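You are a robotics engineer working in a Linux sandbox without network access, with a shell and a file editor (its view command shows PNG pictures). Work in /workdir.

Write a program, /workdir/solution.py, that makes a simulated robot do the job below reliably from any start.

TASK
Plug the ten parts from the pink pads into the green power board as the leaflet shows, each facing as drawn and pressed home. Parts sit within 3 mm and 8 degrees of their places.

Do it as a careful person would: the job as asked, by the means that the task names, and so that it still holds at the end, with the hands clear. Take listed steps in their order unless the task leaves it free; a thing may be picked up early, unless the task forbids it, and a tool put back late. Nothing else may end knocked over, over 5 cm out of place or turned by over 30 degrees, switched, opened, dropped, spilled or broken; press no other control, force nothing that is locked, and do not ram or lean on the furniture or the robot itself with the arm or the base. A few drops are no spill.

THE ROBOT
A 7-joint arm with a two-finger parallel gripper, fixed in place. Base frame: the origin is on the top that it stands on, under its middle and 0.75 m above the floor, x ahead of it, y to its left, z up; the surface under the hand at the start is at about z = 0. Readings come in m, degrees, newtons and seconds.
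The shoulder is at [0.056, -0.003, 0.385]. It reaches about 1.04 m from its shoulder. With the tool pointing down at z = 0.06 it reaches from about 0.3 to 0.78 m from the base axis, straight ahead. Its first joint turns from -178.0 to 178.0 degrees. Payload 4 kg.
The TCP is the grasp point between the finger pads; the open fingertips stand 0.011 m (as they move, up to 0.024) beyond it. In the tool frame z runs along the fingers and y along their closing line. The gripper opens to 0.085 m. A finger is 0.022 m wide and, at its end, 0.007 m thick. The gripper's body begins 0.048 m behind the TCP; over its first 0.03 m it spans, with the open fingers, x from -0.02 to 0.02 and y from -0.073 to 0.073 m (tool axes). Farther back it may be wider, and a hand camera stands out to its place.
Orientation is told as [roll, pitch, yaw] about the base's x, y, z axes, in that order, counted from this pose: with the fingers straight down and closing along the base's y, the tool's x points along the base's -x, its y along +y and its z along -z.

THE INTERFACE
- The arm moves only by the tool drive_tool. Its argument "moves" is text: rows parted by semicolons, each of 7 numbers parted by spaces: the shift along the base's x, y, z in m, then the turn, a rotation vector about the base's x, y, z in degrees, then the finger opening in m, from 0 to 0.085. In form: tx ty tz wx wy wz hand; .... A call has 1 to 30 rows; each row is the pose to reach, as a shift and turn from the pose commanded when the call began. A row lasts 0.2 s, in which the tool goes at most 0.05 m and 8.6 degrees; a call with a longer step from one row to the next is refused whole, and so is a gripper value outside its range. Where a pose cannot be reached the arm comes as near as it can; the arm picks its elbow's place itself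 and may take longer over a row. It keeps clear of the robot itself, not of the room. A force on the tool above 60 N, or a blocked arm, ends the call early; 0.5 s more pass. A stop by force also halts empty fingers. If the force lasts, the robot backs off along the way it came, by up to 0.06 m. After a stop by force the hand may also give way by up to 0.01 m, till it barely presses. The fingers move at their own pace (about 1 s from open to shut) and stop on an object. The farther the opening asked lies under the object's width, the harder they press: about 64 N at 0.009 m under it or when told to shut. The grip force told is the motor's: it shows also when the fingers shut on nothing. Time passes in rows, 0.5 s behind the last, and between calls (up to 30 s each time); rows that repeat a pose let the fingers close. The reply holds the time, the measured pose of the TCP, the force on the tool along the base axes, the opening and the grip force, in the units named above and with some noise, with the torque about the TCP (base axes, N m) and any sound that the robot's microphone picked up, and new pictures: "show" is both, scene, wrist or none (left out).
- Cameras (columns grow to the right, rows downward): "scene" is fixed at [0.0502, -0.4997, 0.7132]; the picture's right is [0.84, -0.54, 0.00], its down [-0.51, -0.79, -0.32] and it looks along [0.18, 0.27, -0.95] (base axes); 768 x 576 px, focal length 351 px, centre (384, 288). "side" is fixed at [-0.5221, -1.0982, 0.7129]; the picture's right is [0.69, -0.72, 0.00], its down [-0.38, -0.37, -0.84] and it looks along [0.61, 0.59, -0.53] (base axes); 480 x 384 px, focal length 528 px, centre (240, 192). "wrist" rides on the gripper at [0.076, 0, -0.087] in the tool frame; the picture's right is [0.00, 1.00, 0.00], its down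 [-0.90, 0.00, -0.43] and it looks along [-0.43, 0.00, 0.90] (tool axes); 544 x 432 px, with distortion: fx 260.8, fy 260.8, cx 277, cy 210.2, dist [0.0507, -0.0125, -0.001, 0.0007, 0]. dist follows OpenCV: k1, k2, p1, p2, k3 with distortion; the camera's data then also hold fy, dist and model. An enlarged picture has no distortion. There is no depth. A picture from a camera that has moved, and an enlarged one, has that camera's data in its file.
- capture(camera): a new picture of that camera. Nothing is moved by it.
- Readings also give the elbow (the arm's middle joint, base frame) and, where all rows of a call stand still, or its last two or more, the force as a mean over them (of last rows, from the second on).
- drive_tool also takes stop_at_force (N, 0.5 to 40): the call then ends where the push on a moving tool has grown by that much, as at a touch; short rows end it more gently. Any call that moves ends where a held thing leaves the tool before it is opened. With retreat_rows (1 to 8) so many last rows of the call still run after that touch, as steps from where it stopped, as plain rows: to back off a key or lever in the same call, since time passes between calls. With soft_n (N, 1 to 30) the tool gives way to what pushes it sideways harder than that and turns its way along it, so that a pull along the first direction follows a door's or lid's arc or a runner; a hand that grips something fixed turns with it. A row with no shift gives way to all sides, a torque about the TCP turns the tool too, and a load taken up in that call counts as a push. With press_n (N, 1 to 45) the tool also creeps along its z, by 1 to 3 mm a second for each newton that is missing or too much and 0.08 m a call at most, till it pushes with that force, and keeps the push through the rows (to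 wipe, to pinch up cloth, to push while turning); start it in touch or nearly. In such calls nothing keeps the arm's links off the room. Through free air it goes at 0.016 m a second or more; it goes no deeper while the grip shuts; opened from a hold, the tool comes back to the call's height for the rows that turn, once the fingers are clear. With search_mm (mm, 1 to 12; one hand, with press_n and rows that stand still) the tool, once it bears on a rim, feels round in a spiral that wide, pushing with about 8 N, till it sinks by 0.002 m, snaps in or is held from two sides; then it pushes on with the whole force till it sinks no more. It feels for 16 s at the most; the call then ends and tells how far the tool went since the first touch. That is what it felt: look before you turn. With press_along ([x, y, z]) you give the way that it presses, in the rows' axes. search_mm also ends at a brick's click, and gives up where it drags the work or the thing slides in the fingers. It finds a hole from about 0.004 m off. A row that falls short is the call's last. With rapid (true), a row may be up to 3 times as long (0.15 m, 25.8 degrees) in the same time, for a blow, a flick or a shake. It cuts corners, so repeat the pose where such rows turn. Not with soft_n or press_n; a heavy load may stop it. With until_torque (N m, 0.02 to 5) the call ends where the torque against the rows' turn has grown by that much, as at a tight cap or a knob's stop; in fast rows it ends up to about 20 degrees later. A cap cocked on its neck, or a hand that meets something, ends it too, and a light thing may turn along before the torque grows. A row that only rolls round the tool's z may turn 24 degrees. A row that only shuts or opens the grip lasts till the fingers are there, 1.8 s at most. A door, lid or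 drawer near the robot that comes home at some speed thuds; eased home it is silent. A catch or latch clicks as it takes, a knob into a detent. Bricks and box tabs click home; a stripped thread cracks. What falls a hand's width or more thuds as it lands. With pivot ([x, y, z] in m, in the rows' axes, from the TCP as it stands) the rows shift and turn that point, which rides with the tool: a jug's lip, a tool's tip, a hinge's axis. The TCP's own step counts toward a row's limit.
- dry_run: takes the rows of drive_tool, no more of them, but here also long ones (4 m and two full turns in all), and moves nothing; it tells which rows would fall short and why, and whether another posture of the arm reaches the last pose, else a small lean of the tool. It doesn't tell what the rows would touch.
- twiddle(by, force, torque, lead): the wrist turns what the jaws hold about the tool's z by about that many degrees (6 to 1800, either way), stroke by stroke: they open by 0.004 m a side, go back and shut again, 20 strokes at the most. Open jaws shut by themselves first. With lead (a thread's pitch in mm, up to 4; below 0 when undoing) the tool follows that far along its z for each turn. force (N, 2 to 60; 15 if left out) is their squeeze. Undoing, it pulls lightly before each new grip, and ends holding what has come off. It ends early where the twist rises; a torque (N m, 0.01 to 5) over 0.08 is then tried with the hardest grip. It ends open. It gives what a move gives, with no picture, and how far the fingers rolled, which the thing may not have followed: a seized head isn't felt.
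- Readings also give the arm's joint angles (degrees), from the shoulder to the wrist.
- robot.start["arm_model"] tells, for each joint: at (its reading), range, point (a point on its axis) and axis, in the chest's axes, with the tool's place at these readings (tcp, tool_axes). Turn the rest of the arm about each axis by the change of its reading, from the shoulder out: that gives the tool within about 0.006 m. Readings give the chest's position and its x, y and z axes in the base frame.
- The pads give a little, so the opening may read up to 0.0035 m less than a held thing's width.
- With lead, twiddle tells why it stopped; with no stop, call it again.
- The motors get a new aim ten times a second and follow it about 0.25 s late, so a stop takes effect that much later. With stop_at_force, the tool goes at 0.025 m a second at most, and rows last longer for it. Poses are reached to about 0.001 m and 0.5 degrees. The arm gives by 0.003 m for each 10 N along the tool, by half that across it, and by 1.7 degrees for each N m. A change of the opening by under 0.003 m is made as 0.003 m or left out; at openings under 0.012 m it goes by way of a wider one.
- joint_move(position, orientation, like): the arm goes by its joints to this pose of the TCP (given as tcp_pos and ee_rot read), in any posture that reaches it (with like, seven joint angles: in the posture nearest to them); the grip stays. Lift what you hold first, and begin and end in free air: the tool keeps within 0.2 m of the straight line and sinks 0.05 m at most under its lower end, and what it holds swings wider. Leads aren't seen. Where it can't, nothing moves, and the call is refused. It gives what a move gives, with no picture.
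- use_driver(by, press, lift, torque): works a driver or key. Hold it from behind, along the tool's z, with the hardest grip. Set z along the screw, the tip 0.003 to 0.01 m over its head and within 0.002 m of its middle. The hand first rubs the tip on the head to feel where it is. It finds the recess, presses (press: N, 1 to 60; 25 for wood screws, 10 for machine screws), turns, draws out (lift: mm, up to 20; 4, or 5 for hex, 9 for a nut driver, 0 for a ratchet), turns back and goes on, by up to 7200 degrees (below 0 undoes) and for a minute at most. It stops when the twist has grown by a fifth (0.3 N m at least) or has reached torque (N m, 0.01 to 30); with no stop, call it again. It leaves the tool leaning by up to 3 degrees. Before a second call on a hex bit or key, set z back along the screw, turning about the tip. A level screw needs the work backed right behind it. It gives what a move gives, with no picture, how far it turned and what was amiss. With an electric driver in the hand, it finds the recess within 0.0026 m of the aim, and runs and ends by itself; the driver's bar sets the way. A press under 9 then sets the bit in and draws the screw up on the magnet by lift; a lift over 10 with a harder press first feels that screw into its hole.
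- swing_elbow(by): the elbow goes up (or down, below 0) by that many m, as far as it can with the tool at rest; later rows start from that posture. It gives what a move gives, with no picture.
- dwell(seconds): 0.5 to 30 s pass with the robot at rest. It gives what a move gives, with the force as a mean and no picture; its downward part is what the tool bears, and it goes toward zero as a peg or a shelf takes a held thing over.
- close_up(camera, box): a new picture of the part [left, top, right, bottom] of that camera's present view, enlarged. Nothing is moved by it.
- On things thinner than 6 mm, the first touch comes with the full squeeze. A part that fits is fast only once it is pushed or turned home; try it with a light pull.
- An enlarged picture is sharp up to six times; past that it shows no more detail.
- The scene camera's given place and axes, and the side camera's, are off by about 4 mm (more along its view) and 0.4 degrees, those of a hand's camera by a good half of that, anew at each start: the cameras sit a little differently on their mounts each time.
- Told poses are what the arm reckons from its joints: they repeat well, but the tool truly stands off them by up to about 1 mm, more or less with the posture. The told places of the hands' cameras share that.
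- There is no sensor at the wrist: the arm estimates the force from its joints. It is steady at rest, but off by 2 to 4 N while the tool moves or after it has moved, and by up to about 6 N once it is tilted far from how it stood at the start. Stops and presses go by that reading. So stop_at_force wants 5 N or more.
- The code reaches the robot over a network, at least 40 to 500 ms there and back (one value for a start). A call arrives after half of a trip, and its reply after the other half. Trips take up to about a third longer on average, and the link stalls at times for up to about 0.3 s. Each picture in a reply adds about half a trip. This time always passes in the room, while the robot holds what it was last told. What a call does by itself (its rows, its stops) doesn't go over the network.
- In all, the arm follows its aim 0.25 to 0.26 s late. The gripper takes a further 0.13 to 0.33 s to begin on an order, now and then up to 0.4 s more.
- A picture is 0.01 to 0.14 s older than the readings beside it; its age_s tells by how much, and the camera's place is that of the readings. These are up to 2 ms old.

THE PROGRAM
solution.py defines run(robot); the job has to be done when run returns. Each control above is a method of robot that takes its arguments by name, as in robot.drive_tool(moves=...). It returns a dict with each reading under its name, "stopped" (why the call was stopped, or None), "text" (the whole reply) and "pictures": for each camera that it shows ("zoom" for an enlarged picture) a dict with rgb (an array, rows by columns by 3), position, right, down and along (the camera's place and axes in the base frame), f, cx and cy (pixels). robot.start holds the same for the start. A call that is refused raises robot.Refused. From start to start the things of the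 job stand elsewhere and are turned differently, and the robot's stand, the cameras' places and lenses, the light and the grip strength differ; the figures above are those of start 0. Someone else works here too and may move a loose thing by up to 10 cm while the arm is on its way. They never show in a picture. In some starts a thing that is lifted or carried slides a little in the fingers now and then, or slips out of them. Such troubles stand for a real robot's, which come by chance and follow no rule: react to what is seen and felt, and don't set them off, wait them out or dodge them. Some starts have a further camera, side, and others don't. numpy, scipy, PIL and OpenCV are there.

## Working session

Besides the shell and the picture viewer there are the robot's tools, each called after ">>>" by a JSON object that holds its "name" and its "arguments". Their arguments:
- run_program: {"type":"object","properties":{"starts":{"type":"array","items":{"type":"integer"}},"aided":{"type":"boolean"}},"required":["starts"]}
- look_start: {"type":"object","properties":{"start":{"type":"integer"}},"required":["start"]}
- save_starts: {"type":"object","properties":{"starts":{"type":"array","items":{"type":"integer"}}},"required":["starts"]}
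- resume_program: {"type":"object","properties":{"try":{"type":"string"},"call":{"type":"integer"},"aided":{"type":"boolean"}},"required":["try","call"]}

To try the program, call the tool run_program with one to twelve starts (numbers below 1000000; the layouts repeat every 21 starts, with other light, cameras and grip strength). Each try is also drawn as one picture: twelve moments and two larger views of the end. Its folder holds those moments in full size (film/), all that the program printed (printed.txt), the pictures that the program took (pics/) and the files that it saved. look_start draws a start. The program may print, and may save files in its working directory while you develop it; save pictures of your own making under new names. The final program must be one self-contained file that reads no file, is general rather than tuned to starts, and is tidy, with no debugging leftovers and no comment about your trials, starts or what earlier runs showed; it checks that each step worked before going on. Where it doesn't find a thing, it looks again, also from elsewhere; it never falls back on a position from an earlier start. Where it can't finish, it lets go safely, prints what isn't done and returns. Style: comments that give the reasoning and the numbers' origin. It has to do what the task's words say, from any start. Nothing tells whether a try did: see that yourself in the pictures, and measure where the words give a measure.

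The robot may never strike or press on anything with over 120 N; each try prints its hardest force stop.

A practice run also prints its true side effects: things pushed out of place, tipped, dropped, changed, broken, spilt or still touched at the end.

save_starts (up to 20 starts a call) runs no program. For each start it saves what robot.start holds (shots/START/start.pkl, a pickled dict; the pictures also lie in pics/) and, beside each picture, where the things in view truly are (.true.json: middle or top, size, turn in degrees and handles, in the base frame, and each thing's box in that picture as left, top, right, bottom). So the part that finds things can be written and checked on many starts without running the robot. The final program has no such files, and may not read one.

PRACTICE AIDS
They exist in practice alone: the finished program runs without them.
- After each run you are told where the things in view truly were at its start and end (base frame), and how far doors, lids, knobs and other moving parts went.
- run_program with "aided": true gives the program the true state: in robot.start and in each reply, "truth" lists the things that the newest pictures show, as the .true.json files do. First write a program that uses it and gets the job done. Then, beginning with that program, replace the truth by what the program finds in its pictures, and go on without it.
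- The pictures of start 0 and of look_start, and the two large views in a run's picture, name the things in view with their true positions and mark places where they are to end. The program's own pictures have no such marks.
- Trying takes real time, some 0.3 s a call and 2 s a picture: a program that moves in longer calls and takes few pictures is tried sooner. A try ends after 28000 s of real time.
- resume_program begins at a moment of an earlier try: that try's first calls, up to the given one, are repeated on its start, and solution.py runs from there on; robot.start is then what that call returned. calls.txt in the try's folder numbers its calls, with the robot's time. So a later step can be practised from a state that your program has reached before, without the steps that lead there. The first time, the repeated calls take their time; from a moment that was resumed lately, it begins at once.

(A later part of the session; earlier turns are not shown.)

```bash
cd /workdir && cat src/a_geom.py src/a_space.py src/b_shape.py
```

```text
import functools
import itertools

import cv2
import numpy as np
from scipy.ndimage import gaussian_filter
from scipy.optimize import least_squares
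from scipy.spatial import ConvexHull
from scipy.spatial.transform import Rotation

# ----------------------------------------------------------------------------
# Poses: 4 x 4 matrices, in mm
# ----------------------------------------------------------------------------

EX, EY, EZ = np.eye(3)


def pose(R=np.eye(3), p=(0, 0, 0)):
    T = np.eye(4)
    T[:3, :3], T[:3, 3] = R, p
    return T


def shift(p):
    return pose(p=p)


def unit(v):
    return v / np.maximum(np.linalg.norm(v, axis=-1, keepdims=True), 1e-9)


def turn(axis, degrees):
    return Rotation.from_rotvec(unit(np.asarray(axis, float)) * np.radians(degrees)).as_matrix()


def rotvec(R):
    return Rotation.from_matrix(R).as_rotvec()


def angle(R):
    return np.degrees(np.arccos(np.clip((np.trace(R[:3, :3]) - 1) / 2, -1, 1)))


def inv(T):
    return pose(T[:3, :3].T, -T[:3, :3].T @ T[:3, 3])


def carry(T, points):
    return np.asarray(points, float) @ T[:3, :3].T + T[:3, 3]


def nudged(T, step):
    """T shifted by step[:3] and turned about its own origin by step[3:] (radians, outer axes)."""
    return pose(Rotation.from_rotvec(step[3:]).as_matrix() @ T[:3, :3], T[:3, 3] + step[:3])


def difference(T, T0):
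    """The step that nudges T0 to T."""
    return np.r_[T[:3, 3] - T0[:3, 3], rotvec(T[:3, :3] @ T0[:3, :3].T)]


def heading(v):
    return np.degrees(np.arctan2(v[1], v[0]))


def slant(v):
    """Degrees between a direction and straight up."""
    return np.degrees(np.arccos(np.clip(unit(v)[2], -1, 1)))


def squared_up(R):
    return Rotation.from_matrix(R).as_matrix()


# ----------------------------------------------------------------------------
# Solids: turned boxes, as arrays of (three axes, middle, half sizes), for clearances
# ----------------------------------------------------------------------------

def solids(*spans):
    spans = np.sort(np.array(spans, float).reshape(-1, 3, 2), axis=2)
    return np.concatenate([np.tile(np.eye(3), (len(spans), 1, 1)), spans.mean(2)[:, None],
                           np.ptp(spans, axis=2)[:, None] / 2], axis=1)


def placed(T, boxes):
    boxes = boxes.copy()
    boxes[:, :4] = boxes[:, :4] @ T[:3, :3].T
    boxes[:, 3] += T[:3, 3]
    return boxes


def clearance(A, B, shifts=np.zeros((1, 3)), enough=12.0):
    """Least gap between the solids A, moved by each shift, and the solids B; below 0 they overlap.

    The gap is the widest along the 15 axes that can part two boxes, and is told up to `enough`.
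    """
    middle = shifts.mean(0)
    apart = A[:, None, 3] + middle - B[None, :, 3]
    outside = np.maximum(np.abs(np.einsum("abk,bik->abi", apart, B[:, :3])) - B[:, 4], 0)
    radius = np.linalg.norm(A[:, 4], axis=1) + np.linalg.norm(shifts - middle, axis=1).max()
    i, j = np.nonzero(np.linalg.norm(outside, axis=2) < radius[:, None] + enough)
    a, b = A[i], B[j]
    crossed = unit(np.cross(a[:, :3, None], b[:, None, :3]).reshape(-1, 9, 3))
    axes = np.concatenate([a[:, :3], b[:, :3], crossed], axis=1)
    depth = sum((np.abs(axes @ c[:, :3].transpose(0, 2, 1)) * c[:, None, 4]).sum(2) for c in (a, b))
    depth[np.linalg.norm(axes, axis=2) < 0.5] = np.inf
    gaps = np.abs(axes @ (a[:, 3] - b[:, 3])[..., None] + axes @ shifts.T) - depth[..., None]
    return gaps.max(1).min(0, initial=enough)


def fingertip(gap):
    """How far the tips stand beyond the TCP: each finger swings on a link 57.5 mm long."""
    return np.sqrt(57.5 ** 2 - (gap / 2 - 5.5) ** 2) - 33.3


def finger_spans(gap):
    tip, y = fingertip(gap), gap / 2
    return [spans for s in (1, -1) for spans in (
        ((-11, 11), (s * y, s * (y + 7.4)), (tip - 38, tip)),
        ((-8, 8), (s * (y + 7), s * (y + 14)), (tip - 44, tip - 6)),
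        ((-15, 15), (s * (y + 1), s * (y + 34)), (tip - 56, tip - 43)))]


def hand(gap):
    """Fingers, links, body, cable box, camera, vision module and wrist, in the tool frame.

    The sizes are read off square-on pictures; all but the fingers have about 4 mm to spare.
    """
    tip, y = fingertip(gap), gap / 2
    return solids(*finger_spans(gap),
                  ((-23, 23), span(0, 2 * min(y + 49, 78)), (tip - 72, tip - 55)),
                  ((-24, 24), span(0, 132 + 0.3 * gap), (-104, tip - 70)),
                  ((-43, 43), (-46, 46), (-150, -99)),
                  ((-58, -28), (-24, 24), (-135, -81)),
                  ((60, 101), (-19, 19), (-130, -80)),
                  ((0, 88), (-54, 54), (-185, -128)),
                  ((-49, 49), (-49, 49), (-358, -150)))


# ----------------------------------------------------------------------------
# Shapes made of coloured boxes, and fitting their edges to pictures
# ----------------------------------------------------------------------------

def box(x, y, z, colour, radius=0.0):
    """A box from its three spans; a span of no length makes it a print on a face."""
    return np.array([x[0], y[0], z[0]], float), np.array([x[1], y[1], z[1]], float), colour, radius


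def span(middle, length):
    return middle - length / 2, middle + length / 2


def entry(lo, hi, origin, rays):
    """For each ray and box, how many ray lengths from the origin it enters (inf: never)."""
    scale = (1 / np.where(np.abs(rays) < 1e-9, 1e-9, rays)).astype(np.float32)
    near, far = np.float32(0), np.float32(np.inf)
    for k in range(3):
        a = np.float32(lo[:, k] - origin[k]) * scale[..., k, None]
        b = np.float32(hi[:, k] - origin[k]) * scale[..., k, None]
        near, far = np.maximum(near, np.minimum(a, b)), np.minimum(far, np.maximum(a, b))
    return np.where(near <= far, near, np.inf)


class Shape:
    def __init__(self, boxes, pitch=1.0):
        self.boxes = boxes
        self.lo, self.hi = (np.array([b[i] for b in boxes]) for i in (0, 1))
        self.solid = (self.hi - self.lo).min(1) > 0
        self.size = self.hi.max(0) - self.lo.min(0)
        self.middle = (self.hi.max(0) + self.lo.min(0)) / 2
        self.solids = solids(*np.dstack([self.lo, self.hi])[self.solid])
        self.corners = np.array([c for lo, hi in zip(self.lo[self.solid], self.hi[self.solid])
                                 for c in itertools.product(*zip(lo, hi))])
        rows = []
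        for index, (lo, hi, colour, radius) in enumerate(boxes):
            for k, i, j in ((0, 1, 2), (1, 2, 0), (2, 0, 1)):
                count = int((hi[k] - lo[k]) / pitch + 0.27) * (colour != "text")  # lettering has no outline
                sides = [(-1, 1) if hi[a] > lo[a] else (0,) for a in (i, j)]
                for si, sj in itertools.product(*sides):
                    n1, n2 = np.eye(3)[i] * si, np.eye(3)[j] * sj
                    core = (lo + hi) / 2 + (n1 + n2) * ((hi - lo) / 2 - radius)
                    for t in (np.arange(count) + 0.5) / max(count, 1) - 0.5:
                        rows.append(np.r_[core + np.eye(3)[k] * t * (hi[k] - lo[k] - 2 * radius),
                                          np.eye(3)[k], n1, n2, radius, index])
        rows = np.array(rows)
        self.core, self.way, self.n1, self.n2 = (rows[:, a:a + 3] for a in (0, 3, 6, 9))
        self.radius, self.owner = rows[:, 12:13], rows[:, 13].astype(int)
        # Prints are known to be lighter (+1) or darker (-1) than what surrounds them.
        light = np.array([1 if b[2] in ("white", "yellow") else -1 for b in boxes])
        self.tone = (light * ~self.solid)[self.owner]

    def hides(self, eye, points, owner=None):
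        """Which points lie behind one of the boxes (other than their own) for that eye."""
        rays = points - eye
        first = entry(self.lo[self.solid] + 0.03, self.hi[self.solid] - 0.03, eye, rays)
        if owner is not None:
            first[owner[:, None] == np.flatnonzero(self.solid)] = np.inf
        return first.min(1) < 1 - 0.05 / np.linalg.norm(rays, axis=1)

    def hit(self, eye, rays):
        """The first box along each ray, and how far it is (inf: none). Prints lie on top of their face."""
        far = entry(self.lo, self.hi, eye, rays)
        return (far * (1 - 1e-4 * ~self.solid)).argmin(-1), far.min(-1)

    def aspects(self):
        """For 400 directions of view: 90 points spread over what shows, their boxes, and the area."""
        z = np.linspace(-0.9975, 0.9975, 400)
        spiral = np.arange(400) * np.pi * (3 - np.sqrt(5))
        ways = np.c_[np.sqrt(1 - z * z) * np.cos(spiral), np.sqrt(1 - z * z) * np.sin(spiral), z]
        scatter = (np.arange(500)[:, None] * [0.7548777, 0.5698403]) % 1  # fills a square evenly
        points, boxes, areas = [], [], []
        for way in ways:
            across = unit(np.cross(way, EZ))
            plane = np.array([across, np.cross(way, across)])
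            flat = (self.corners - self.middle) @ plane.T
            eye = self.middle + 1000 * way
            rays = self.middle + (flat.min(0) + scatter * np.ptp(flat, axis=0)) @ plane - eye
            first, far = self.hit(eye, rays)
            shown = np.flatnonzero(np.isfinite(far))
            some = np.resize(shown, 90)
            points.append(eye + rays[some] * far[some, None] - self.middle)
            boxes.append(first[some])
            areas.append(np.ptp(flat, axis=0).prod() * len(shown) / len(rays))
        return np.float32(ways), np.float32(points), np.array(boxes), np.array(areas)

    def edges(self, eye):
        """Points on all edges as they appear from the eye, and which of them show."""
        sight = eye - self.core
        f1, f2 = (sight * self.n1).sum(1) > 0, (sight * self.n2).sum(1) > 0
        # A rounded edge appears at its crest between two seen faces, else where the sight grazes it.
        crest = unit(self.n1 + self.n2)
        graze = unit(np.cross(self.way, sight))
        graze *= np.sign((graze * crest).sum(1, keepdims=True))
        points = self.core + self.radius * np.where((f1 & f2)[:, None], crest, graze)
        shown = f1 | f2 | ~self.solid[self.owner]
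        shown[shown] = ~self.hides(eye, points[shown], self.owner[shown])
        return points, shown


class View:
    """One picture, undistorted, with its camera's pose T (right, down, along)."""

    def __init__(self, picture, T=None):
        self.rgb, self.f = np.ascontiguousarray(picture["rgb"], np.uint8), picture["f"]
        self.centre = np.array([picture["cx"], picture["cy"]]) - 0.5
        if picture.get("dist") is not None:
            K = np.array([[self.f, 0, self.centre[0]], [0, self.f, self.centre[1]], [0, 0, 1]])
            self.rgb = cv2.undistort(self.rgb, K, np.array(picture["dist"], float))
        axes = np.array([picture[k] for k in ("right", "down", "along")], float).T
        self.T = pose(squared_up(axes), 1000 * np.array(picture["position"], float)) if T is None else T
        self.size = np.array(self.rgb.shape[1::-1])
        # Colour gradients as a tensor, relative to the brightness so that shaded edges count too.
        soft = cv2.GaussianBlur(self.rgb.astype(np.float32), (0, 0), 1.0)
        level = cv2.GaussianBlur(soft.mean(2), (0, 0), 2.0)[..., None] + 40
        gx, gy = (cv2.Sobel(soft, cv2.CV_32F, a, 1 - a, scale=1 / 8) / level for a in (1, 0))
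        self.tensor = np.dstack([(gx * gx).sum(2), (gx * gy).sum(2), (gy * gy).sum(2)])
        self.slope = np.dstack([gx.sum(2), gy.sum(2)])

    def project(self, points):
        c = carry(inv(self.T), points)
        return self.f * c[..., :2] / np.maximum(c[..., 2:], 1) + self.centre

    def rays(self, pixels):
        flat = (np.asarray(pixels, float) - self.centre) / self.f
        return np.concatenate([flat, np.ones_like(flat[..., :1])], -1) @ self.T[:3, :3].T

    def on_level(self, pixels, z):
        rays = self.rays(pixels)
        return self.T[:3, 3] + rays * (z - self.T[2, 3]) / np.minimum(rays[..., 2:], -1e-3)

    def inside(self, pixels, border=0):
        return ((pixels >= border) & (pixels <= self.size - 1 - border)).all(-1)


def sample(image, pixels):
    return cv2.remap(image, np.float32(pixels), None, cv2.INTER_LINEAR)


class Matches:
    """For each visible edge point of a shape, the picture's four best edges along its normal."""

    def __init__(self, shape, T, view, reach, others=()):
        eye = view.T[:3, 3]
        points, shown = shape.edges(carry(inv(T), eye))
        world = carry(T, points)
        shown &= view.inside(view.project(world), 4)
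        for other, where in others:
            back = inv(where)
            shown[shown] = ~other.hides(carry(back, eye), carry(back, world[shown]))
        self.view, self.index = view, np.flatnonzero(shown)
        self.points, world = points[shown], world[shown]
        self.pixels = view.project(world)
        self.grain = np.maximum(carry(inv(view.T), world)[:, 2], 1) / view.f  # mm per pixel
        along = view.project(world + shape.way[shown] @ T[:3, :3].T) - self.pixels
        # Foreshortened edges crowd their points; weigh them by their length in the picture.
        self.length = np.minimum(np.linalg.norm(along, axis=1) * self.grain, 1)
        along = unit(along)
        self.normal = along[:, ::-1] * [1, -1]
        self.offset = self.strength = np.zeros((0, 4))
        if not len(world):
            return
        most = int(np.clip(reach / np.median(self.grain), 4, 40))
        steps = np.arange(-most - 1, most + 2)
        line = self.pixels[:, None] + steps[:, None] * self.normal[:, None]
        J = sum(sample(view.tensor, line + s * along[:, None]) for s in (-2, 0, 2)) / 3
        nx, ny = self.normal[:, :1], self.normal[:, 1:]
        across = J[..., 0] * nx * nx + 2 * J[..., 1] * nx * ny + J[..., 2] * ny * ny
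        # Edges that run more than about 25 degrees off the expected way cancel out here.
        value = np.sqrt(np.maximum(across - 4 * (J[..., 0] + J[..., 2] - across), 0))
        outward = view.project(world + 0.1 * (shape.n1 + shape.n2)[shown] @ T[:3, :3].T) - self.pixels
        rise = self.normal * (-shape.tone[shown] * (outward * self.normal).sum(1))[:, None]
        value *= (sample(view.slope, line) * rise[:, None]).sum(2) >= 0
        a, b, c = value[:, :-2], value[:, 1:-1], value[:, 2:]
        peak = np.where((b > a) & (b >= c), b, 0)
        place = steps[1:-1] + np.clip((c - a) / (2 * np.maximum(2 * b - a - c, 1e-9)), -0.5, 0.5)
        strength = peak ** 2 / (peak ** 2 + 0.025 ** 2)  # camera grain stays under 0.01
        best = np.argsort(-strength * (1 - 0.5 * np.abs(place) / most), axis=1)[:, :4]
        self.offset = np.take_along_axis(place, best, 1)
        self.strength = np.take_along_axis(strength, best, 1)

    def gaps(self, T, blur):
        """Gap (mm) from each point to its likely edge, its weight, and how well an edge is met."""
        moved = ((self.view.project(carry(T, self.points)) - self.pixels) * self.normal).sum(1)
        gap = (self.offset - moved[:, None]) * self.grain[:, None]
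        blur = np.maximum(blur, 0.8 * self.grain)[:, None]
        near = self.strength * np.exp(-0.5 * (gap / blur) ** 2)
        total = near.sum(1)
        return ((near * gap).sum(1) / (total + 1e-9), self.length * total / (total + 0.25),
                near.max(1, initial=0))

    def slopes(self, T):
        """How each point moves along its normal (mm) as T is nudged."""
        arm = self.points @ T[:3, :3].T
        c = carry(inv(self.view.T), arm + T[:3, 3])
        pull = np.c_[self.normal, -(self.normal * c[:, :2]).sum(1) / c[:, 2]] @ self.view.T[:3, :3].T
        return np.c_[pull, np.cross(arm, pull)]


def fit(shape, T, views, reaches=(2.5, 1.2, 0.6), prior=None, others=()):
    """Pull a shape's pose onto the edges in the views, searching within each reach (mm) in turn.

    prior is a pose and its 6 x 6 inverse covariance. Returns the pose and the share of the visible
    edges that were met.
    """
    # The tool stands off its told pose differently in each posture, so each of several views may slip.
    slips, give = np.zeros((len(views), 3)), 0.3 if len(views) > 1 else 0.01
    stiffness = np.diag([0.3] * 3 + [30] * 3 + [give ** -2] * slips.size)  # the first six only damp
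    for reach in reaches:
        found = [Matches(shape, shift(slip) @ T, view, reach, others) for view, slip in zip(views, slips)]
        for blur in reach * np.array([0.5, 0.4, 0.3, 0.25, 0.2]):
            H, g = stiffness.copy(), np.r_[np.zeros(6), -slips.ravel() / give ** 2]
            for m, slip, own in zip(found, slips, np.eye(len(views))):
                gap, weight, _ = m.gaps(shift(slip) @ T, blur)
                J = m.slopes(T)
                J = np.c_[J, np.kron(own, J[:, :3])]
                # Neighbouring points err alike, so each counts as if it were good to 0.3 mm only.
                H += J.T * weight @ J / 0.3 ** 2
                g += J.T @ (weight * gap) / 0.3 ** 2
            if prior is not None:
                H[:6, :6] += prior[1]
                g[:6] += prior[1] @ difference(prior[0], T)
            step = np.linalg.solve(H, g)
            T, slips = nudged(T, step[:6]), slips + step[6:].reshape(-1, 3)
    met = sum((m.gaps(shift(slip) @ T, 0.2)[2] * m.length).sum() for m, slip in zip(found, slips))
    return T, met / (sum(m.length.sum() for m in found) + 5)
```

```bash
cd /workdir && cat src/d_models.py src/e_arm.py
```

```text
# ----------------------------------------------------------------------------
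# The things of the job. All sizes are measured from enlarged pictures.
# ----------------------------------------------------------------------------

PITCH = 2.54  # of the pin headers
PCB_TOP, PAD_TOP, SEAT_TOP = 22.0, 6.0, 17.0  # above the bench


def pin_row(count, y):
    return [box(span(0, count * PITCH), span(y, 2.5), (0, 2.5), "black", 0.1)] + [
        box(span((i - (count - 1) / 2) * PITCH, 0.64), span(y, 0.64), (-6, 0), "gold") for i in range(count)]


class Kind:
    """A kind of part, in the axes that it has on the board and from the face that meets its socket.

    holds are the blocks that the fingers may close on, each with its axis and a cost. Gripping along
    the length is best: the part cannot tip on its pins, and the camera sees its broad side. crown
    is where a finger presses it home; tells are the colours by which it is first noticed.
    """

    def __init__(self, name, boxes, holds, crown, tells, reversible=False):
        self.name, self.shape, self.crown, self.tells = name, Shape(boxes), np.array(crown, float), tells
        self.holds = [(axis, np.array(block, float), cost) for axis, block, cost in holds]
        self.turns = [np.eye(4), pose(turn(EZ, 180))][:1 + reversible]
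        self.plug_length = -self.shape.lo[:, 2].min()
        self.radius = np.linalg.norm(self.shape.size) / 2
        volumes = (self.shape.hi - self.shape.lo).prod(1)
        self.body = volumes @ (self.shape.hi + self.shape.lo) / 2 / volumes.sum()  # about its centre of mass
        # For clearances, all the pins count as one block.
        lo, hi = self.shape.lo[self.shape.solid], self.shape.hi[self.shape.solid]
        pins = hi[:, 2] <= 0
        self.solids = solids(*np.dstack([lo[~pins], hi[~pins]]), np.c_[lo[pins].min(0), hi[pins].max(0)])


CONTROLLER = Kind("controller", pin_row(15, 7.62) + pin_row(15, -7.62) + [
    box((-22, 22), (-9, 9), (2.5, 4.1), "navy", 0.2),
    box((-23.6, -15.5), (-4.55, 4.55), (4.1, 8.0), "yellow", 0.6),
    box((-13.5, -10.5), (-2, 2), (4.1, 6.1), "white", 0.1),
    box((-8.5, -3.5), (-2.5, 2.5), (4.1, 5.1), "black", 0.1),
    box((-0.5, 16.5), (-6, 6), (4.1, 7.0), "metal", 0.2)],
    holds=[(0, ((-23.7, 22), (-4, 4), (2.5, 4.1)), 0), (1, ((-10, 10), (-9, 9), (0, 4.1)), 3)],
    crown=(1, 0, 7), tells=("navy", "yellow"))

DISPLAY = Kind("display", pin_row(7, 11.5) + pin_row(4, -11.5) + [
    box((-17, 17), (-14, 14), (2.5, 4.1), "white", 0.2),
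    box((-15.5, 15.5), (-12, 8), (4.1, 8.0), "black", 0.3),
    box((-9, 9), (9.3, 12.75), (4.1, 5.25), "yellow", 0.2)],
    holds=[(0, ((-17, 17), (-5, 5), (2.5, 4.1)), 0), (1, ((-5, 5), (-14, 14), (2.5, 4.1)), 0.5)],
    crown=(0, 0, 8), tells=("black", "white", "yellow"))

DRIVER = Kind("driver", pin_row(8, 6.35) + pin_row(8, -6.35) + [
    box((-10.2, 10.2), (-7.8, 7.8), (2.5, 4.1), "purple", 0.2),
    box((-9.9, -5.4), (-4.5, 4.5), (4.1, 7.6), "yellow", 0.4)] + [
    box((-3.5, 7.5), span(2.57 * i, 1.05), (4.1, 14.9), "metal") for i in range(-2, 3)],
    holds=[(1, ((-3.5, 7.5), (-5.7, 5.7), (4.1, 14.9)), 0), (0, ((-3.5, 7.5), (-5.7, 5.7), (4.1, 14.9)), 0.3),
           (0, ((-10.2, 10.2), (-7.8, 7.8), (0, 4.1)), 0.3), (1, ((-8, 8), (-7.8, 7.8), (0, 4.1)), 0.5)],
    crown=(2, 0, 14.9), tells=("purple", "yellow"))

RADIO = Kind("radio", pin_row(6, 0) + [
    box((-10, 10), (0, 1.6), (2.5, 32.7), "teal", 0.2),
    box((-7.55, 7.55), (-3, 0), (6.3, 21.2), "metal", 0.2)],
    holds=[(0, ((-10, 10), (0, 1.6), (8, 28)), 0), (1, ((-7.5, 7.5), (-3, 1.6), (6.3, 21.2)), 2)],
    crown=(0, 0.8, 32.7), tells=("teal",))

RELAY = Kind("relay", [
    box((-10.85, 10.85), (-7.4, 7.4), (0, 24), "black", 0.7),
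    box((-10.5, -6.4), (-7.62, 7.62), (13.8, 24.1), "white", 0.1),
    box((-6.4, -5.2), (-5.5, 5.5), (24, 24), "white"),
    box((-5.2, 9.5), (-4, 4), (24, 24), "text")] + [
    box(span(-7, 0.85), span(y, 3.7), (-8.1, 0), "metal") for y in (-3, 3)] + [
    box(span(x, 3.7), span(0, 0.85), (-8.1, 0), "metal") for x in (1, 6)],
    holds=[(1, ((-8, 8), (-7.5, 7.5), (3, 21)), 0), (0, ((-10.85, 10.85), (-5, 5), (3, 21)), 0),
           (2, ((-7, 7), (-2, 2), (-8, 24)), 3)],
    crown=(0, 0, 24), tells=("black", "white"))


def fuse(colour):
    return Kind(f"{colour} fuse", [
        box((-9.27, 9.27), (-1.9, 1.9), (0, 10), colour, 0.4),
        box((-9.55, 9.55), (-2.6, 2.6), (10, 12.6), colour, 0.4)] + [
        box(span(x, 5.3), span(0, 0.65), (-6.5, 0), "metal") for x in (-4.65, 4.65)],
        holds=[(0, ((-9.55, 9.55), (-2, 2), (3, 12.5)), 0), (1, ((-7, 7), (-2.6, 2.6), (3, 12.5)), 3),
               (2, ((-7, 7), (-0.4, 0.4), (-6.3, 12.5)), 3)],
        crown=(0, 0, 12.5), tells=(colour,), reversible=True)


BLUE_FUSE, RED_FUSE = fuse("blue"), fuse("red")

PLUG = Kind("terminal plug", [
    box((-10.55, 10.55), (-6.45, 6.45), (0, 15), "green", 0.6),
    box((-9.5, 9.5), (-3, 3), (-7, 0), "green", 0.3)] + [
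    box(span(x, 3.2), (-6.45, -6.45), span(6, 3.2), "black") for x in (-7.5, -2.5, 2.5, 7.5)] + [
    box((-9, 9), (-1.6, 1.6), (15, 15), "text")],
    holds=[(0, ((-10.5, 10.5), (-5, 5), (2, 14)), 0), (1, ((-8, 8), (-6.5, 6.5), (2, 14)), 0),
           (2, ((-7, 7), (-3, 3), (-7, 15)), 1)],
    crown=(0, 0, 15), tells=("green",))


class Socket:
    """A place on the board, in the board's axes: x to the reader's right, y away, z up from the PCB."""

    def __init__(self, label, kind, x, y, outline, boxes):
        self.label, self.kind = label, kind
        self.home = shift((x, y, max(hi[2] for _, hi, _, _ in boxes)))
        (w, h), line = np.subtract(outline, (0.2, 0.35)), 0.7
        boxes = boxes + [box(span(0, w + line), span(0, h + line), (0, 0), "white"),
                         box(span(0, w - line), span(0, h - line), (0, 0), "board")]
        self.boxes = [(lo + (x, y, 0), hi + (x, y, 0), *rest) for lo, hi, *rest in boxes]


def headers(*rows):
    return [box(span(0, count * PITCH + 0.9), span(y, 3.25), (0, 8.5), "black", 0.1) for count, y in rows]


RELAY_BASE = [box(span(0, 22.2), span(0, 15.1), (0, 9), "grey", 0.5),
              box(span(-7, 1.5), span(0, 11), (9, 9), "black"), box(span(3.5, 10), span(0, 1.5), (9, 9), "black")]
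FUSE_HOLDER = [box(span(0, 20), span(0, 6.2), (0, 9), "black", 0.3)] + [
    box(span(x, 6.9), span(0, 1.85), (9, 9), "yellow") for x in (-4.6, 4.6)]
WELL = [b for s in (1, -1) for b in (box(span(0, 19.5), span(4.05 * s, 1.6), (0, 9), "green", 0.1),
                                     box(span(10.55 * s, 1.6), span(0, 9.7), (0, 9), "green", 0.1))]

# In the leaflet's order. The parts' axes are chosen so that each faces as drawn when they match the
# board's: yellow and white ends to the left, the display's yellow strip away from the reader, the
# radio's shield and the plug's wire holes towards the reader.
SOCKETS = [Socket("MCU", CONTROLLER, -62, 30, (48, 23), headers((15, 7.62), (15, -7.62))),
           Socket("DISPLAY", DISPLAY, -62, -28, (38, 32), headers((7, 11.5), (4, -11.5))),
           Socket("DRIVE A", DRIVER, -8, 32, (26, 21), headers((8, 6.35), (8, -6.35))),
           Socket("DRIVE B", DRIVER, -8, -28, (26, 21), headers((8, 6.35), (8, -6.35))),
           Socket("RADIO", RADIO, 34, 44, (24, 10), headers((6, 0))),
           Socket("RELAY 1", RELAY, 34, 2, (26, 19), RELAY_BASE),
           Socket("RELAY 2", RELAY, 34, -40, (26, 19), RELAY_BASE),
           Socket("15 A", BLUE_FUSE, 78, 4, (26, 12), FUSE_HOLDER),
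           Socket("10 A", RED_FUSE, 78, 42, (26, 12), FUSE_HOLDER),
           Socket("POWER", PLUG, 78, -40, (26, 15), WELL)]

BOARD = Shape([box(span(0, 200), span(0, 124), (-1.6, 0), "board"),
               box(span(0, 215.6), span(0, 137.6), (-PCB_TOP, -14.4), "black", 0.3)]
              + [b for socket in SOCKETS for b in socket.boxes], pitch=2.0)


class Pad:
    """A pink pad. Each seat is a block that holds one part upright: its kind, place and turn."""

    SEAT_SIZES = {CONTROLLER: (41, 18.5), DISPLAY: (24, 27.1), DRIVER: (22, 16.9), RADIO: (18.2, 4.2),
                  RELAY: (22, 15), BLUE_FUSE: (20, 5.8), RED_FUSE: (20, 5.8), PLUG: (24, 10.9)}

    def __init__(self, *seats):
        self.seats = [(kind, pose(turn(EZ, yaw), (x, y, SEAT_TOP))) for kind, x, y, yaw in seats]
        boxes = [box(span(0, 150), span(0, 160), (0, PAD_TOP), "pink", 0.3)]
        for kind, T in self.seats:
            w, h = np.abs(T[:2, :2]) @ self.SEAT_SIZES[kind]
            boxes.append(box(span(T[0, 3], w), span(T[1, 3], h), (PAD_TOP, SEAT_TOP), "pink", 0.2))
        self.shape = Shape(boxes, pitch=1.5)


PADS = [Pad((CONTROLLER, -32.4, 52.1, 0), (DISPLAY, 42.1, 48.1, 90), (DRIVER, -42, -2, 90),
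            (DRIVER, 42.2, -8, 0), (RADIO, 0, -56.5, 0)),
        Pad((RELAY, -42.2, 50.3, 0), (RELAY, 42.2, 50.3, 90), (BLUE_FUSE, -42.1, -3.9, 90),
            (RED_FUSE, 42.1, -3.9, 0), (PLUG, 0, -55.1, 0))]
# ----------------------------------------------------------------------------
# The arm
# ----------------------------------------------------------------------------

class Mishap(Exception):
    """A step did not work; the job looks again and tries anew."""


class Slipped(Mishap):
    """The part has left the fingers."""


class Moved(Mishap):
    """The board is no longer where it was."""


class Lost(Mishap):
    """A part is not to be found."""


TOOL_DOWN = np.diag([-1.0, 1.0, -1.0])
CAMERA = pose(np.array([[0, 1, 0], [-0.9026, 0, -0.4305], [-0.4305, 0, 0.9026]]).T, (76, 0, -87))
# The camera sees the fingertips 34 degrees off the tool's axis; a sight at 11 degrees is well clear of them.
SIGHT = turn(EY, -11) @ EZ


class Joints:
    """Forward and inverse kinematics, from the arm's own description. Angles in radians."""

    # Degrees kept from each joint's end stop, so that the short straight moves never meet one.
    SPARE = np.array([8, 6, 8, 2, 10, 4, 10])

    def __init__(self, start):
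        model = start["arm_model"]
        chest = pose(np.array(start["chest axes"]).T, 1000 * np.array(start["chest position"]))
        self.at, self.limits = np.radians(model["at"]), np.radians(model["range"])
        self.points = carry(chest, 1000 * np.array(model["point"]))
        self.axes = unit(np.array(model["axis"]) @ chest[:3, :3].T)
        self.tool = chest @ pose(squared_up(np.array(model["tool_axes"]).T), 1000 * np.array(model["tcp"]))
        upright, points, _ = self.forward(np.zeros(7))
        self.shoulder, self.upright = np.r_[points[0, :2], points[1, 2]], upright[:3, :3]
        self.upper, self.fore, self.hand = np.diff([*points[1::2, 2], upright[2, 3]])

    def forward(self, q):
        """The tool's pose, and a point on each joint's axis with that axis."""
        T, points, axes = np.eye(4), [], []
        turns = Rotation.from_rotvec(self.axes * (q - self.at)[:, None]).as_matrix()
        for R, point, axis in zip(turns, self.points, self.axes):
            points.append(carry(T, point))
            axes.append(T[:3, :3] @ axis)
            T = T @ pose(R, point - R @ point)
        return T @ self.tool, np.array(points), np.array(axes)

    def follow(self, q, T):
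        """The posture nearest to q that reaches T, or None."""
        for _ in range(10):
            now, points, axes = self.forward(q)
            error = difference(T, now) * [1, 1, 1, 300, 300, 300]
            if np.abs(error).max() < 0.3:
                return q if (self.room(q) > self.SPARE / 2).all() else None
            J = np.c_[np.cross(axes, now[:3, 3] - points), 300 * axes].T
            q = q + J.T @ np.linalg.solve(J @ J.T + 10 * np.eye(6), error)
        return None

    def room(self, q):
        return np.degrees(np.minimum(q - self.limits[:, 0], self.limits[:, 1] - q))

    def best(self, T, near=None):
        """The easiest posture for T and its cost (inf: out of reach), taking the links as straight."""
        reach = T[:3, 3] - self.hand * T[:3, 2] - self.shoulder
        d = np.linalg.norm(reach)
        bend = (d * d - self.upper ** 2 - self.fore ** 2) / (2 * self.upper * self.fore)
        if not -1 < bend < 0.95:  # an elbow straighter than 18 degrees moves the tool poorly
            return None, np.inf
        # The elbow lies on a circle about the line from shoulder to wrist; keep it on the upper half.
        swing = np.radians(np.arange(-60, 61, 5.0))[:, None]
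        out = (d * d + self.upper ** 2 - self.fore ** 2) / (2 * d)
        aside = unit(np.cross(reach, EZ))
        elbow = reach * out / d + np.sqrt(self.upper ** 2 - out ** 2) * (
            np.cos(swing) * np.cross(aside, reach / d) + np.sin(swing) * aside)
        z3, z4 = elbow / self.upper, (reach - elbow) / self.fore
        hinge = unit(np.cross(z3, z4))

        def euler(M):
            return np.stack([np.arctan2(M[:, 1, 2], M[:, 0, 2]), np.arccos(np.clip(M[:, 2, 2], -1, 1)),
                             np.arctan2(M[:, 2, 1], -M[:, 2, 0])], 1)

        shoulder = euler(np.stack([np.cross(hinge, z3), hinge, z3], 2)) * [1, 1, -1]
        wrist = euler(np.stack([np.cross(hinge, z4), hinge, z4], 1) @ T[:3, :3] @ self.upright.T) * [-1, 1, -1]
        q = np.concatenate([np.c_[shoulder, np.full(len(swing), np.arccos(bend)), w]
                            for w in (wrist, wrist * [1, -1, 1] + [np.pi, 0, np.pi])])
        q = (q + np.pi) % (2 * np.pi) - np.pi
        room = self.room(q)
        cost = np.tile(swing[:, 0], 2) ** 2 + (np.maximum(1 - room / 30, 0) ** 2).sum(1) + 0.5 * (q[:, 5] < 0)
        cost += np.maximum(1 - np.abs(q[:, 5]) / 0.25, 0)  # a straight wrist spins at each small move
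        if near is not None:
            cost += 0.04 * ((q - near) ** 2).sum(1)
        cost[(room < self.SPARE).any(1)] = np.inf
        return q[cost.argmin()], cost.min()

    def posture(self, T, near=None):
        q, cost = self.best(T, near)
        return self.follow(q, T) if np.isfinite(cost) else None

    def between(self, a, b):
        """Postures from a to b, bent so that the tool keeps near the straight line and leans little."""
        A, B = self.forward(a)[0], self.forward(b)[0]
        way = []
        for share in np.linspace(0, 1, self.legs(a, b) + 1)[1:-1]:
            q = even = a + share * (b - a)
            wanted = A + share * (B - A)
            for _ in range(6):
                T, points, axes = self.forward(q)
                # A radian of lean counts as 150 mm of distance, a radian of any joint as 60.
                J = np.c_[np.cross(axes, T[:3, 3] - points), 150 * np.cross(axes, T[:3, 2]), 60 * np.eye(7)].T
                error = np.r_[wanted[:3, 3] - T[:3, 3], 150 * (unit(wanted[:3, 2]) - T[:3, 2]), 60 * (even - q)]
                q = np.clip(q + np.linalg.lstsq(J, error)[0], *(self.limits + np.radians(np.outer(self.SPARE, (0.5, -0.5)))).T)
            way.append(q)
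        return [a, *way, b]

    @staticmethod
    def legs(a, b):
        """Into how many joint moves to part a way so that the tool bows out by 30 mm at the most."""
        return int(np.ceil((np.abs(b - a) / np.radians([35, 25, 40, 35, 45, 40, 120])).max() - 0.01))

    def bulk(self, q, carried):
        """The solids of the forearm, and of all that the tool carries, in this posture."""
        T, points, axes = self.forward(q)
        along = unit(points[5] - points[3])
        across = unit(np.cross(axes[3], along))
        forearm = pose(np.array([across, np.cross(along, across), along]).T, points[3])
        return np.concatenate([placed(T, carried), placed(forearm, solids(((-52, 52), (-60, 60), (-50, self.fore))))])


class Arm:
    """The robot's controls in mm and poses. T is the tool as measured, aim as last commanded."""

    def __init__(self, robot):
        self.robot, self.joints = robot, Joints(robot.start)
        self.lens = robot.start["pictures"]["wrist"]
        self.camera = CAMERA
        self.snapped = False
        self.note(robot.start)
        self.aim, self.opening = self.T, min(self.gap, 85)

    def note(self, reply):
        self.T = pose(Rotation.from_euler("xyz", reply["ee_rot"], degrees=True).as_matrix() @ TOOL_DOWN,
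                      1000 * np.array(reply["tcp_pos"]))
        self.q, self.gap = np.radians(reply["joint angles"]), 1000 * reply["finger_gap"]
        self.force, self.squeeze = np.array(reply["force"]), reply["gripper_force"]
        heard = [line for line in reply["text"].splitlines() if line.startswith("heard")]
        self.snapped |= any(word in line for line in heard for word in ("snap", "click"))
        self.stopped = reply["stopped"]
        if self.stopped:
            self.aim = self.T
            if "left the tool" in self.stopped:
                raise Slipped("the part slipped out of the fingers")

    def glide(self, T, pace=20.0, opening=None, **options):
        """Go straight to T at `pace` mm a row; tells whether the move ran to its end."""
        self.opening = self.opening if opening is None else opening
        step = difference(T, self.aim) * [1, 1, 1, *[180 / np.pi] * 3]
        count = int(np.clip(np.ceil(max(np.linalg.norm(step[:3]) / pace, np.linalg.norm(step[3:]) / 5)), 1, 28))
        shares = np.minimum(np.arange(1, count + 2) / count, 1)  # a last row at rest lets the arm settle
        rows = [np.r_[share * step[:3] / 1000, share * step[3:], self.opening / 1000] for share in shares]
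        try:
            reply = self.robot.drive_tool(moves="; ".join(" ".join(f"{v:.5f}" for v in row) for row in rows), **options)
        except self.robot.Refused as refusal:
            raise Mishap(f"a move was refused: {refusal}")
        self.aim = T
        self.note(reply)
        return not self.stopped

    def settle(self, T, within=0.35):
        """Go to T in free air, and take out what the joints' friction leaves of the way."""
        if np.linalg.norm(T[:3, 3] - self.T[:3, 3]) > 1.5:
            self.glide(T)
        for _ in range(3):
            error = difference(T, self.T)
            if np.linalg.norm(error[:3]) < within:
                return
            if np.linalg.norm(error[:3]) > 4:
                raise Mishap("the tool fell short of its place")
            self.glide(nudged(self.aim, 0.8 * error))

    def grip(self, opening):
        self.opening = float(np.clip(opening, 0, 85))
        self.note(self.robot.drive_tool(moves=f"0 0 0 0 0 0 {self.opening / 1000:.4f}"))

    def is_clear(self, postures, carried, obstacles, margin):
        """Whether the way through these postures keeps the margin, or what its ends allow."""
        way = [postures[0]]
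        for a, b in zip(postures, postures[1:]):
            # No point of the hand is farther than these levers (mm) from each joint.
            count = int(np.abs(b - a) @ [700, 700, 500, 500, 300, 350, 110] / 25) + 2
            way += list(np.linspace(a, b, count)[1:])
        ends = [clearance(self.joints.bulk(q, carried), obstacles, enough=margin)[0] for q in (way[0], way[-1])]
        chunks = (np.concatenate([self.joints.bulk(q, carried) for q in way[first::4]]) for first in range(min(4, len(way))))
        return all(clearance(chunk, obstacles, enough=margin)[0] > min(ends) - 1.5 for chunk in chunks)

    def route(self, goal, carried, obstacles):
        """Postures that lead to the goal through free air, as low and as straight as will do."""
        ends = [self.joints.forward(q)[0] for q in (self.q, goal)]
        chance = np.random.default_rng(0)
        for lift, detours in ((0, 0), (25, 0), (60, 0), (120, 10), (0, 30), (200, 30), (60, 100)):
            a, b = (self.joints.follow(q, shift(lift * EZ) @ T) for q, T in zip((self.q, goal), ends))
            a, b = self.q if a is None else a, goal if b is None else b
            # A detour leans the upper arm back and opens the elbow, which raises the hand.
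            bends = chance.normal([0, -0.3, 0, -0.3, 0, 0.2, 0], [0.25, 0.2, 0.2, 0.3, 0.2, 0.4, 0.3], (detours, 7))
            for middle in [self.joints.between(a, b), *([a, (a + b) / 2 + bend, b] for bend in sorted(bends, key=np.linalg.norm))]:
                way = [self.q, *middle, goal]
                if (self.joints.room(np.array(way[2:-2] or way)) > 0).all() and self.is_clear(way, carried, obstacles, 12):
                    return way
        raise Mishap("no clear way for the arm")

    def travel(self, goal, obstacles, load=solids()):
        """Go to a posture by the joints, in legs so short that the robot keeps to the checked way."""
        way = self.route(goal, np.concatenate([hand(self.gap), load]), obstacles)
        for a, b in zip(way, way[1:]):
            for q in np.linspace(a, b, self.joints.legs(a, b) + 1)[1:]:
                T = self.joints.forward(q)[0]
                try:
                    reply = self.robot.joint_move(
                        position=(T[:3, 3] / 1000).tolist(), like=np.degrees(q).tolist(),
                        orientation=Rotation.from_matrix(T[:3, :3] @ TOOL_DOWN).as_euler("xyz", degrees=True).tolist())
                except self.robot.Refused:
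                    self.glide(T)  # over one leg the straight way is much the same
                else:
                    self.aim = T
                    self.note(reply)
                if self.stopped or np.linalg.norm(self.T[:3, 3] - T[:3, 3]) > 10:
                    raise Mishap(f"the arm did not get through: {self.stopped}")

    def face(self, target, distance, obstacles, taken=(), screens=solids(), load=solids()):
        """Bring the camera to where it sees the target past the screens, from another side than those taken."""
        options = []
        for lean, azimuth in itertools.product((14, 26, 38), range(0, 360, 30)):
            outward = turn(EZ, azimuth) @ turn(EY, lean)
            apart = min((np.degrees(np.arccos(min(outward[:, 2] @ unit(eye - target), 1))) for eye in taken), default=90)
            beam = placed(pose(outward, target), solids(((-4, 4), (-4, 4), (10, distance))))
            # Views 40 degrees apart fix the depth about as well as the other two directions.
            fault = max(40 - apart, 0) / 8 + abs(lean - 26) / 40 + (8 - clearance(beam, screens, enough=8)[0]) / 6
            for yaw in range(0, 360, 30):
                R = turn(EZ, yaw) @ TOOL_DOWN
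                R = turn(np.cross(outward[:, 2], R @ SIGHT), np.degrees(np.arccos(-outward[:, 2] @ R @ SIGHT))) @ R
                T = pose(R, target + distance * outward[:, 2] - R @ CAMERA[:3, 3])
                q, cost = self.joints.best(T, self.q)
                if np.isfinite(cost):
                    options.append((fault + cost + 0.15 * np.abs(q - self.q).sum(), T))
        carried = np.concatenate([hand(self.gap), load])
        for _, T in sorted(options, key=lambda option: option[0]):
            q = self.joints.posture(T, self.q)
            if q is not None and clearance(self.joints.bulk(q, carried), obstacles)[0] > 11:
                return self.travel(q, obstacles, load)
        raise Mishap("no place to look from")

    def look(self, target, width):
        """A picture from the hand camera, enlarged to show `width` mm across at the target."""
        x, y, z = carry(inv(self.T @ self.camera), target)
        whole = np.array(self.lens["rgb"].shape[1::-1], float)
        size = np.clip(width * self.lens["f"] / z / whole[0], 1 / 6, 0.95) * whole
        middle = self.lens["f"] * np.array([x, y]) / z + [self.lens["cx"], self.lens["cy"]]
        corner = np.clip(middle - size / 2, 0, whole - size)
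        reply = self.robot.close_up(camera="wrist", box=np.r_[corner, corner + size].tolist())
        # The camera's place is taken from the tool's, so that what it sees is right for the fingers.
        return View(reply["pictures"]["zoom"], self.T @ self.camera)
```

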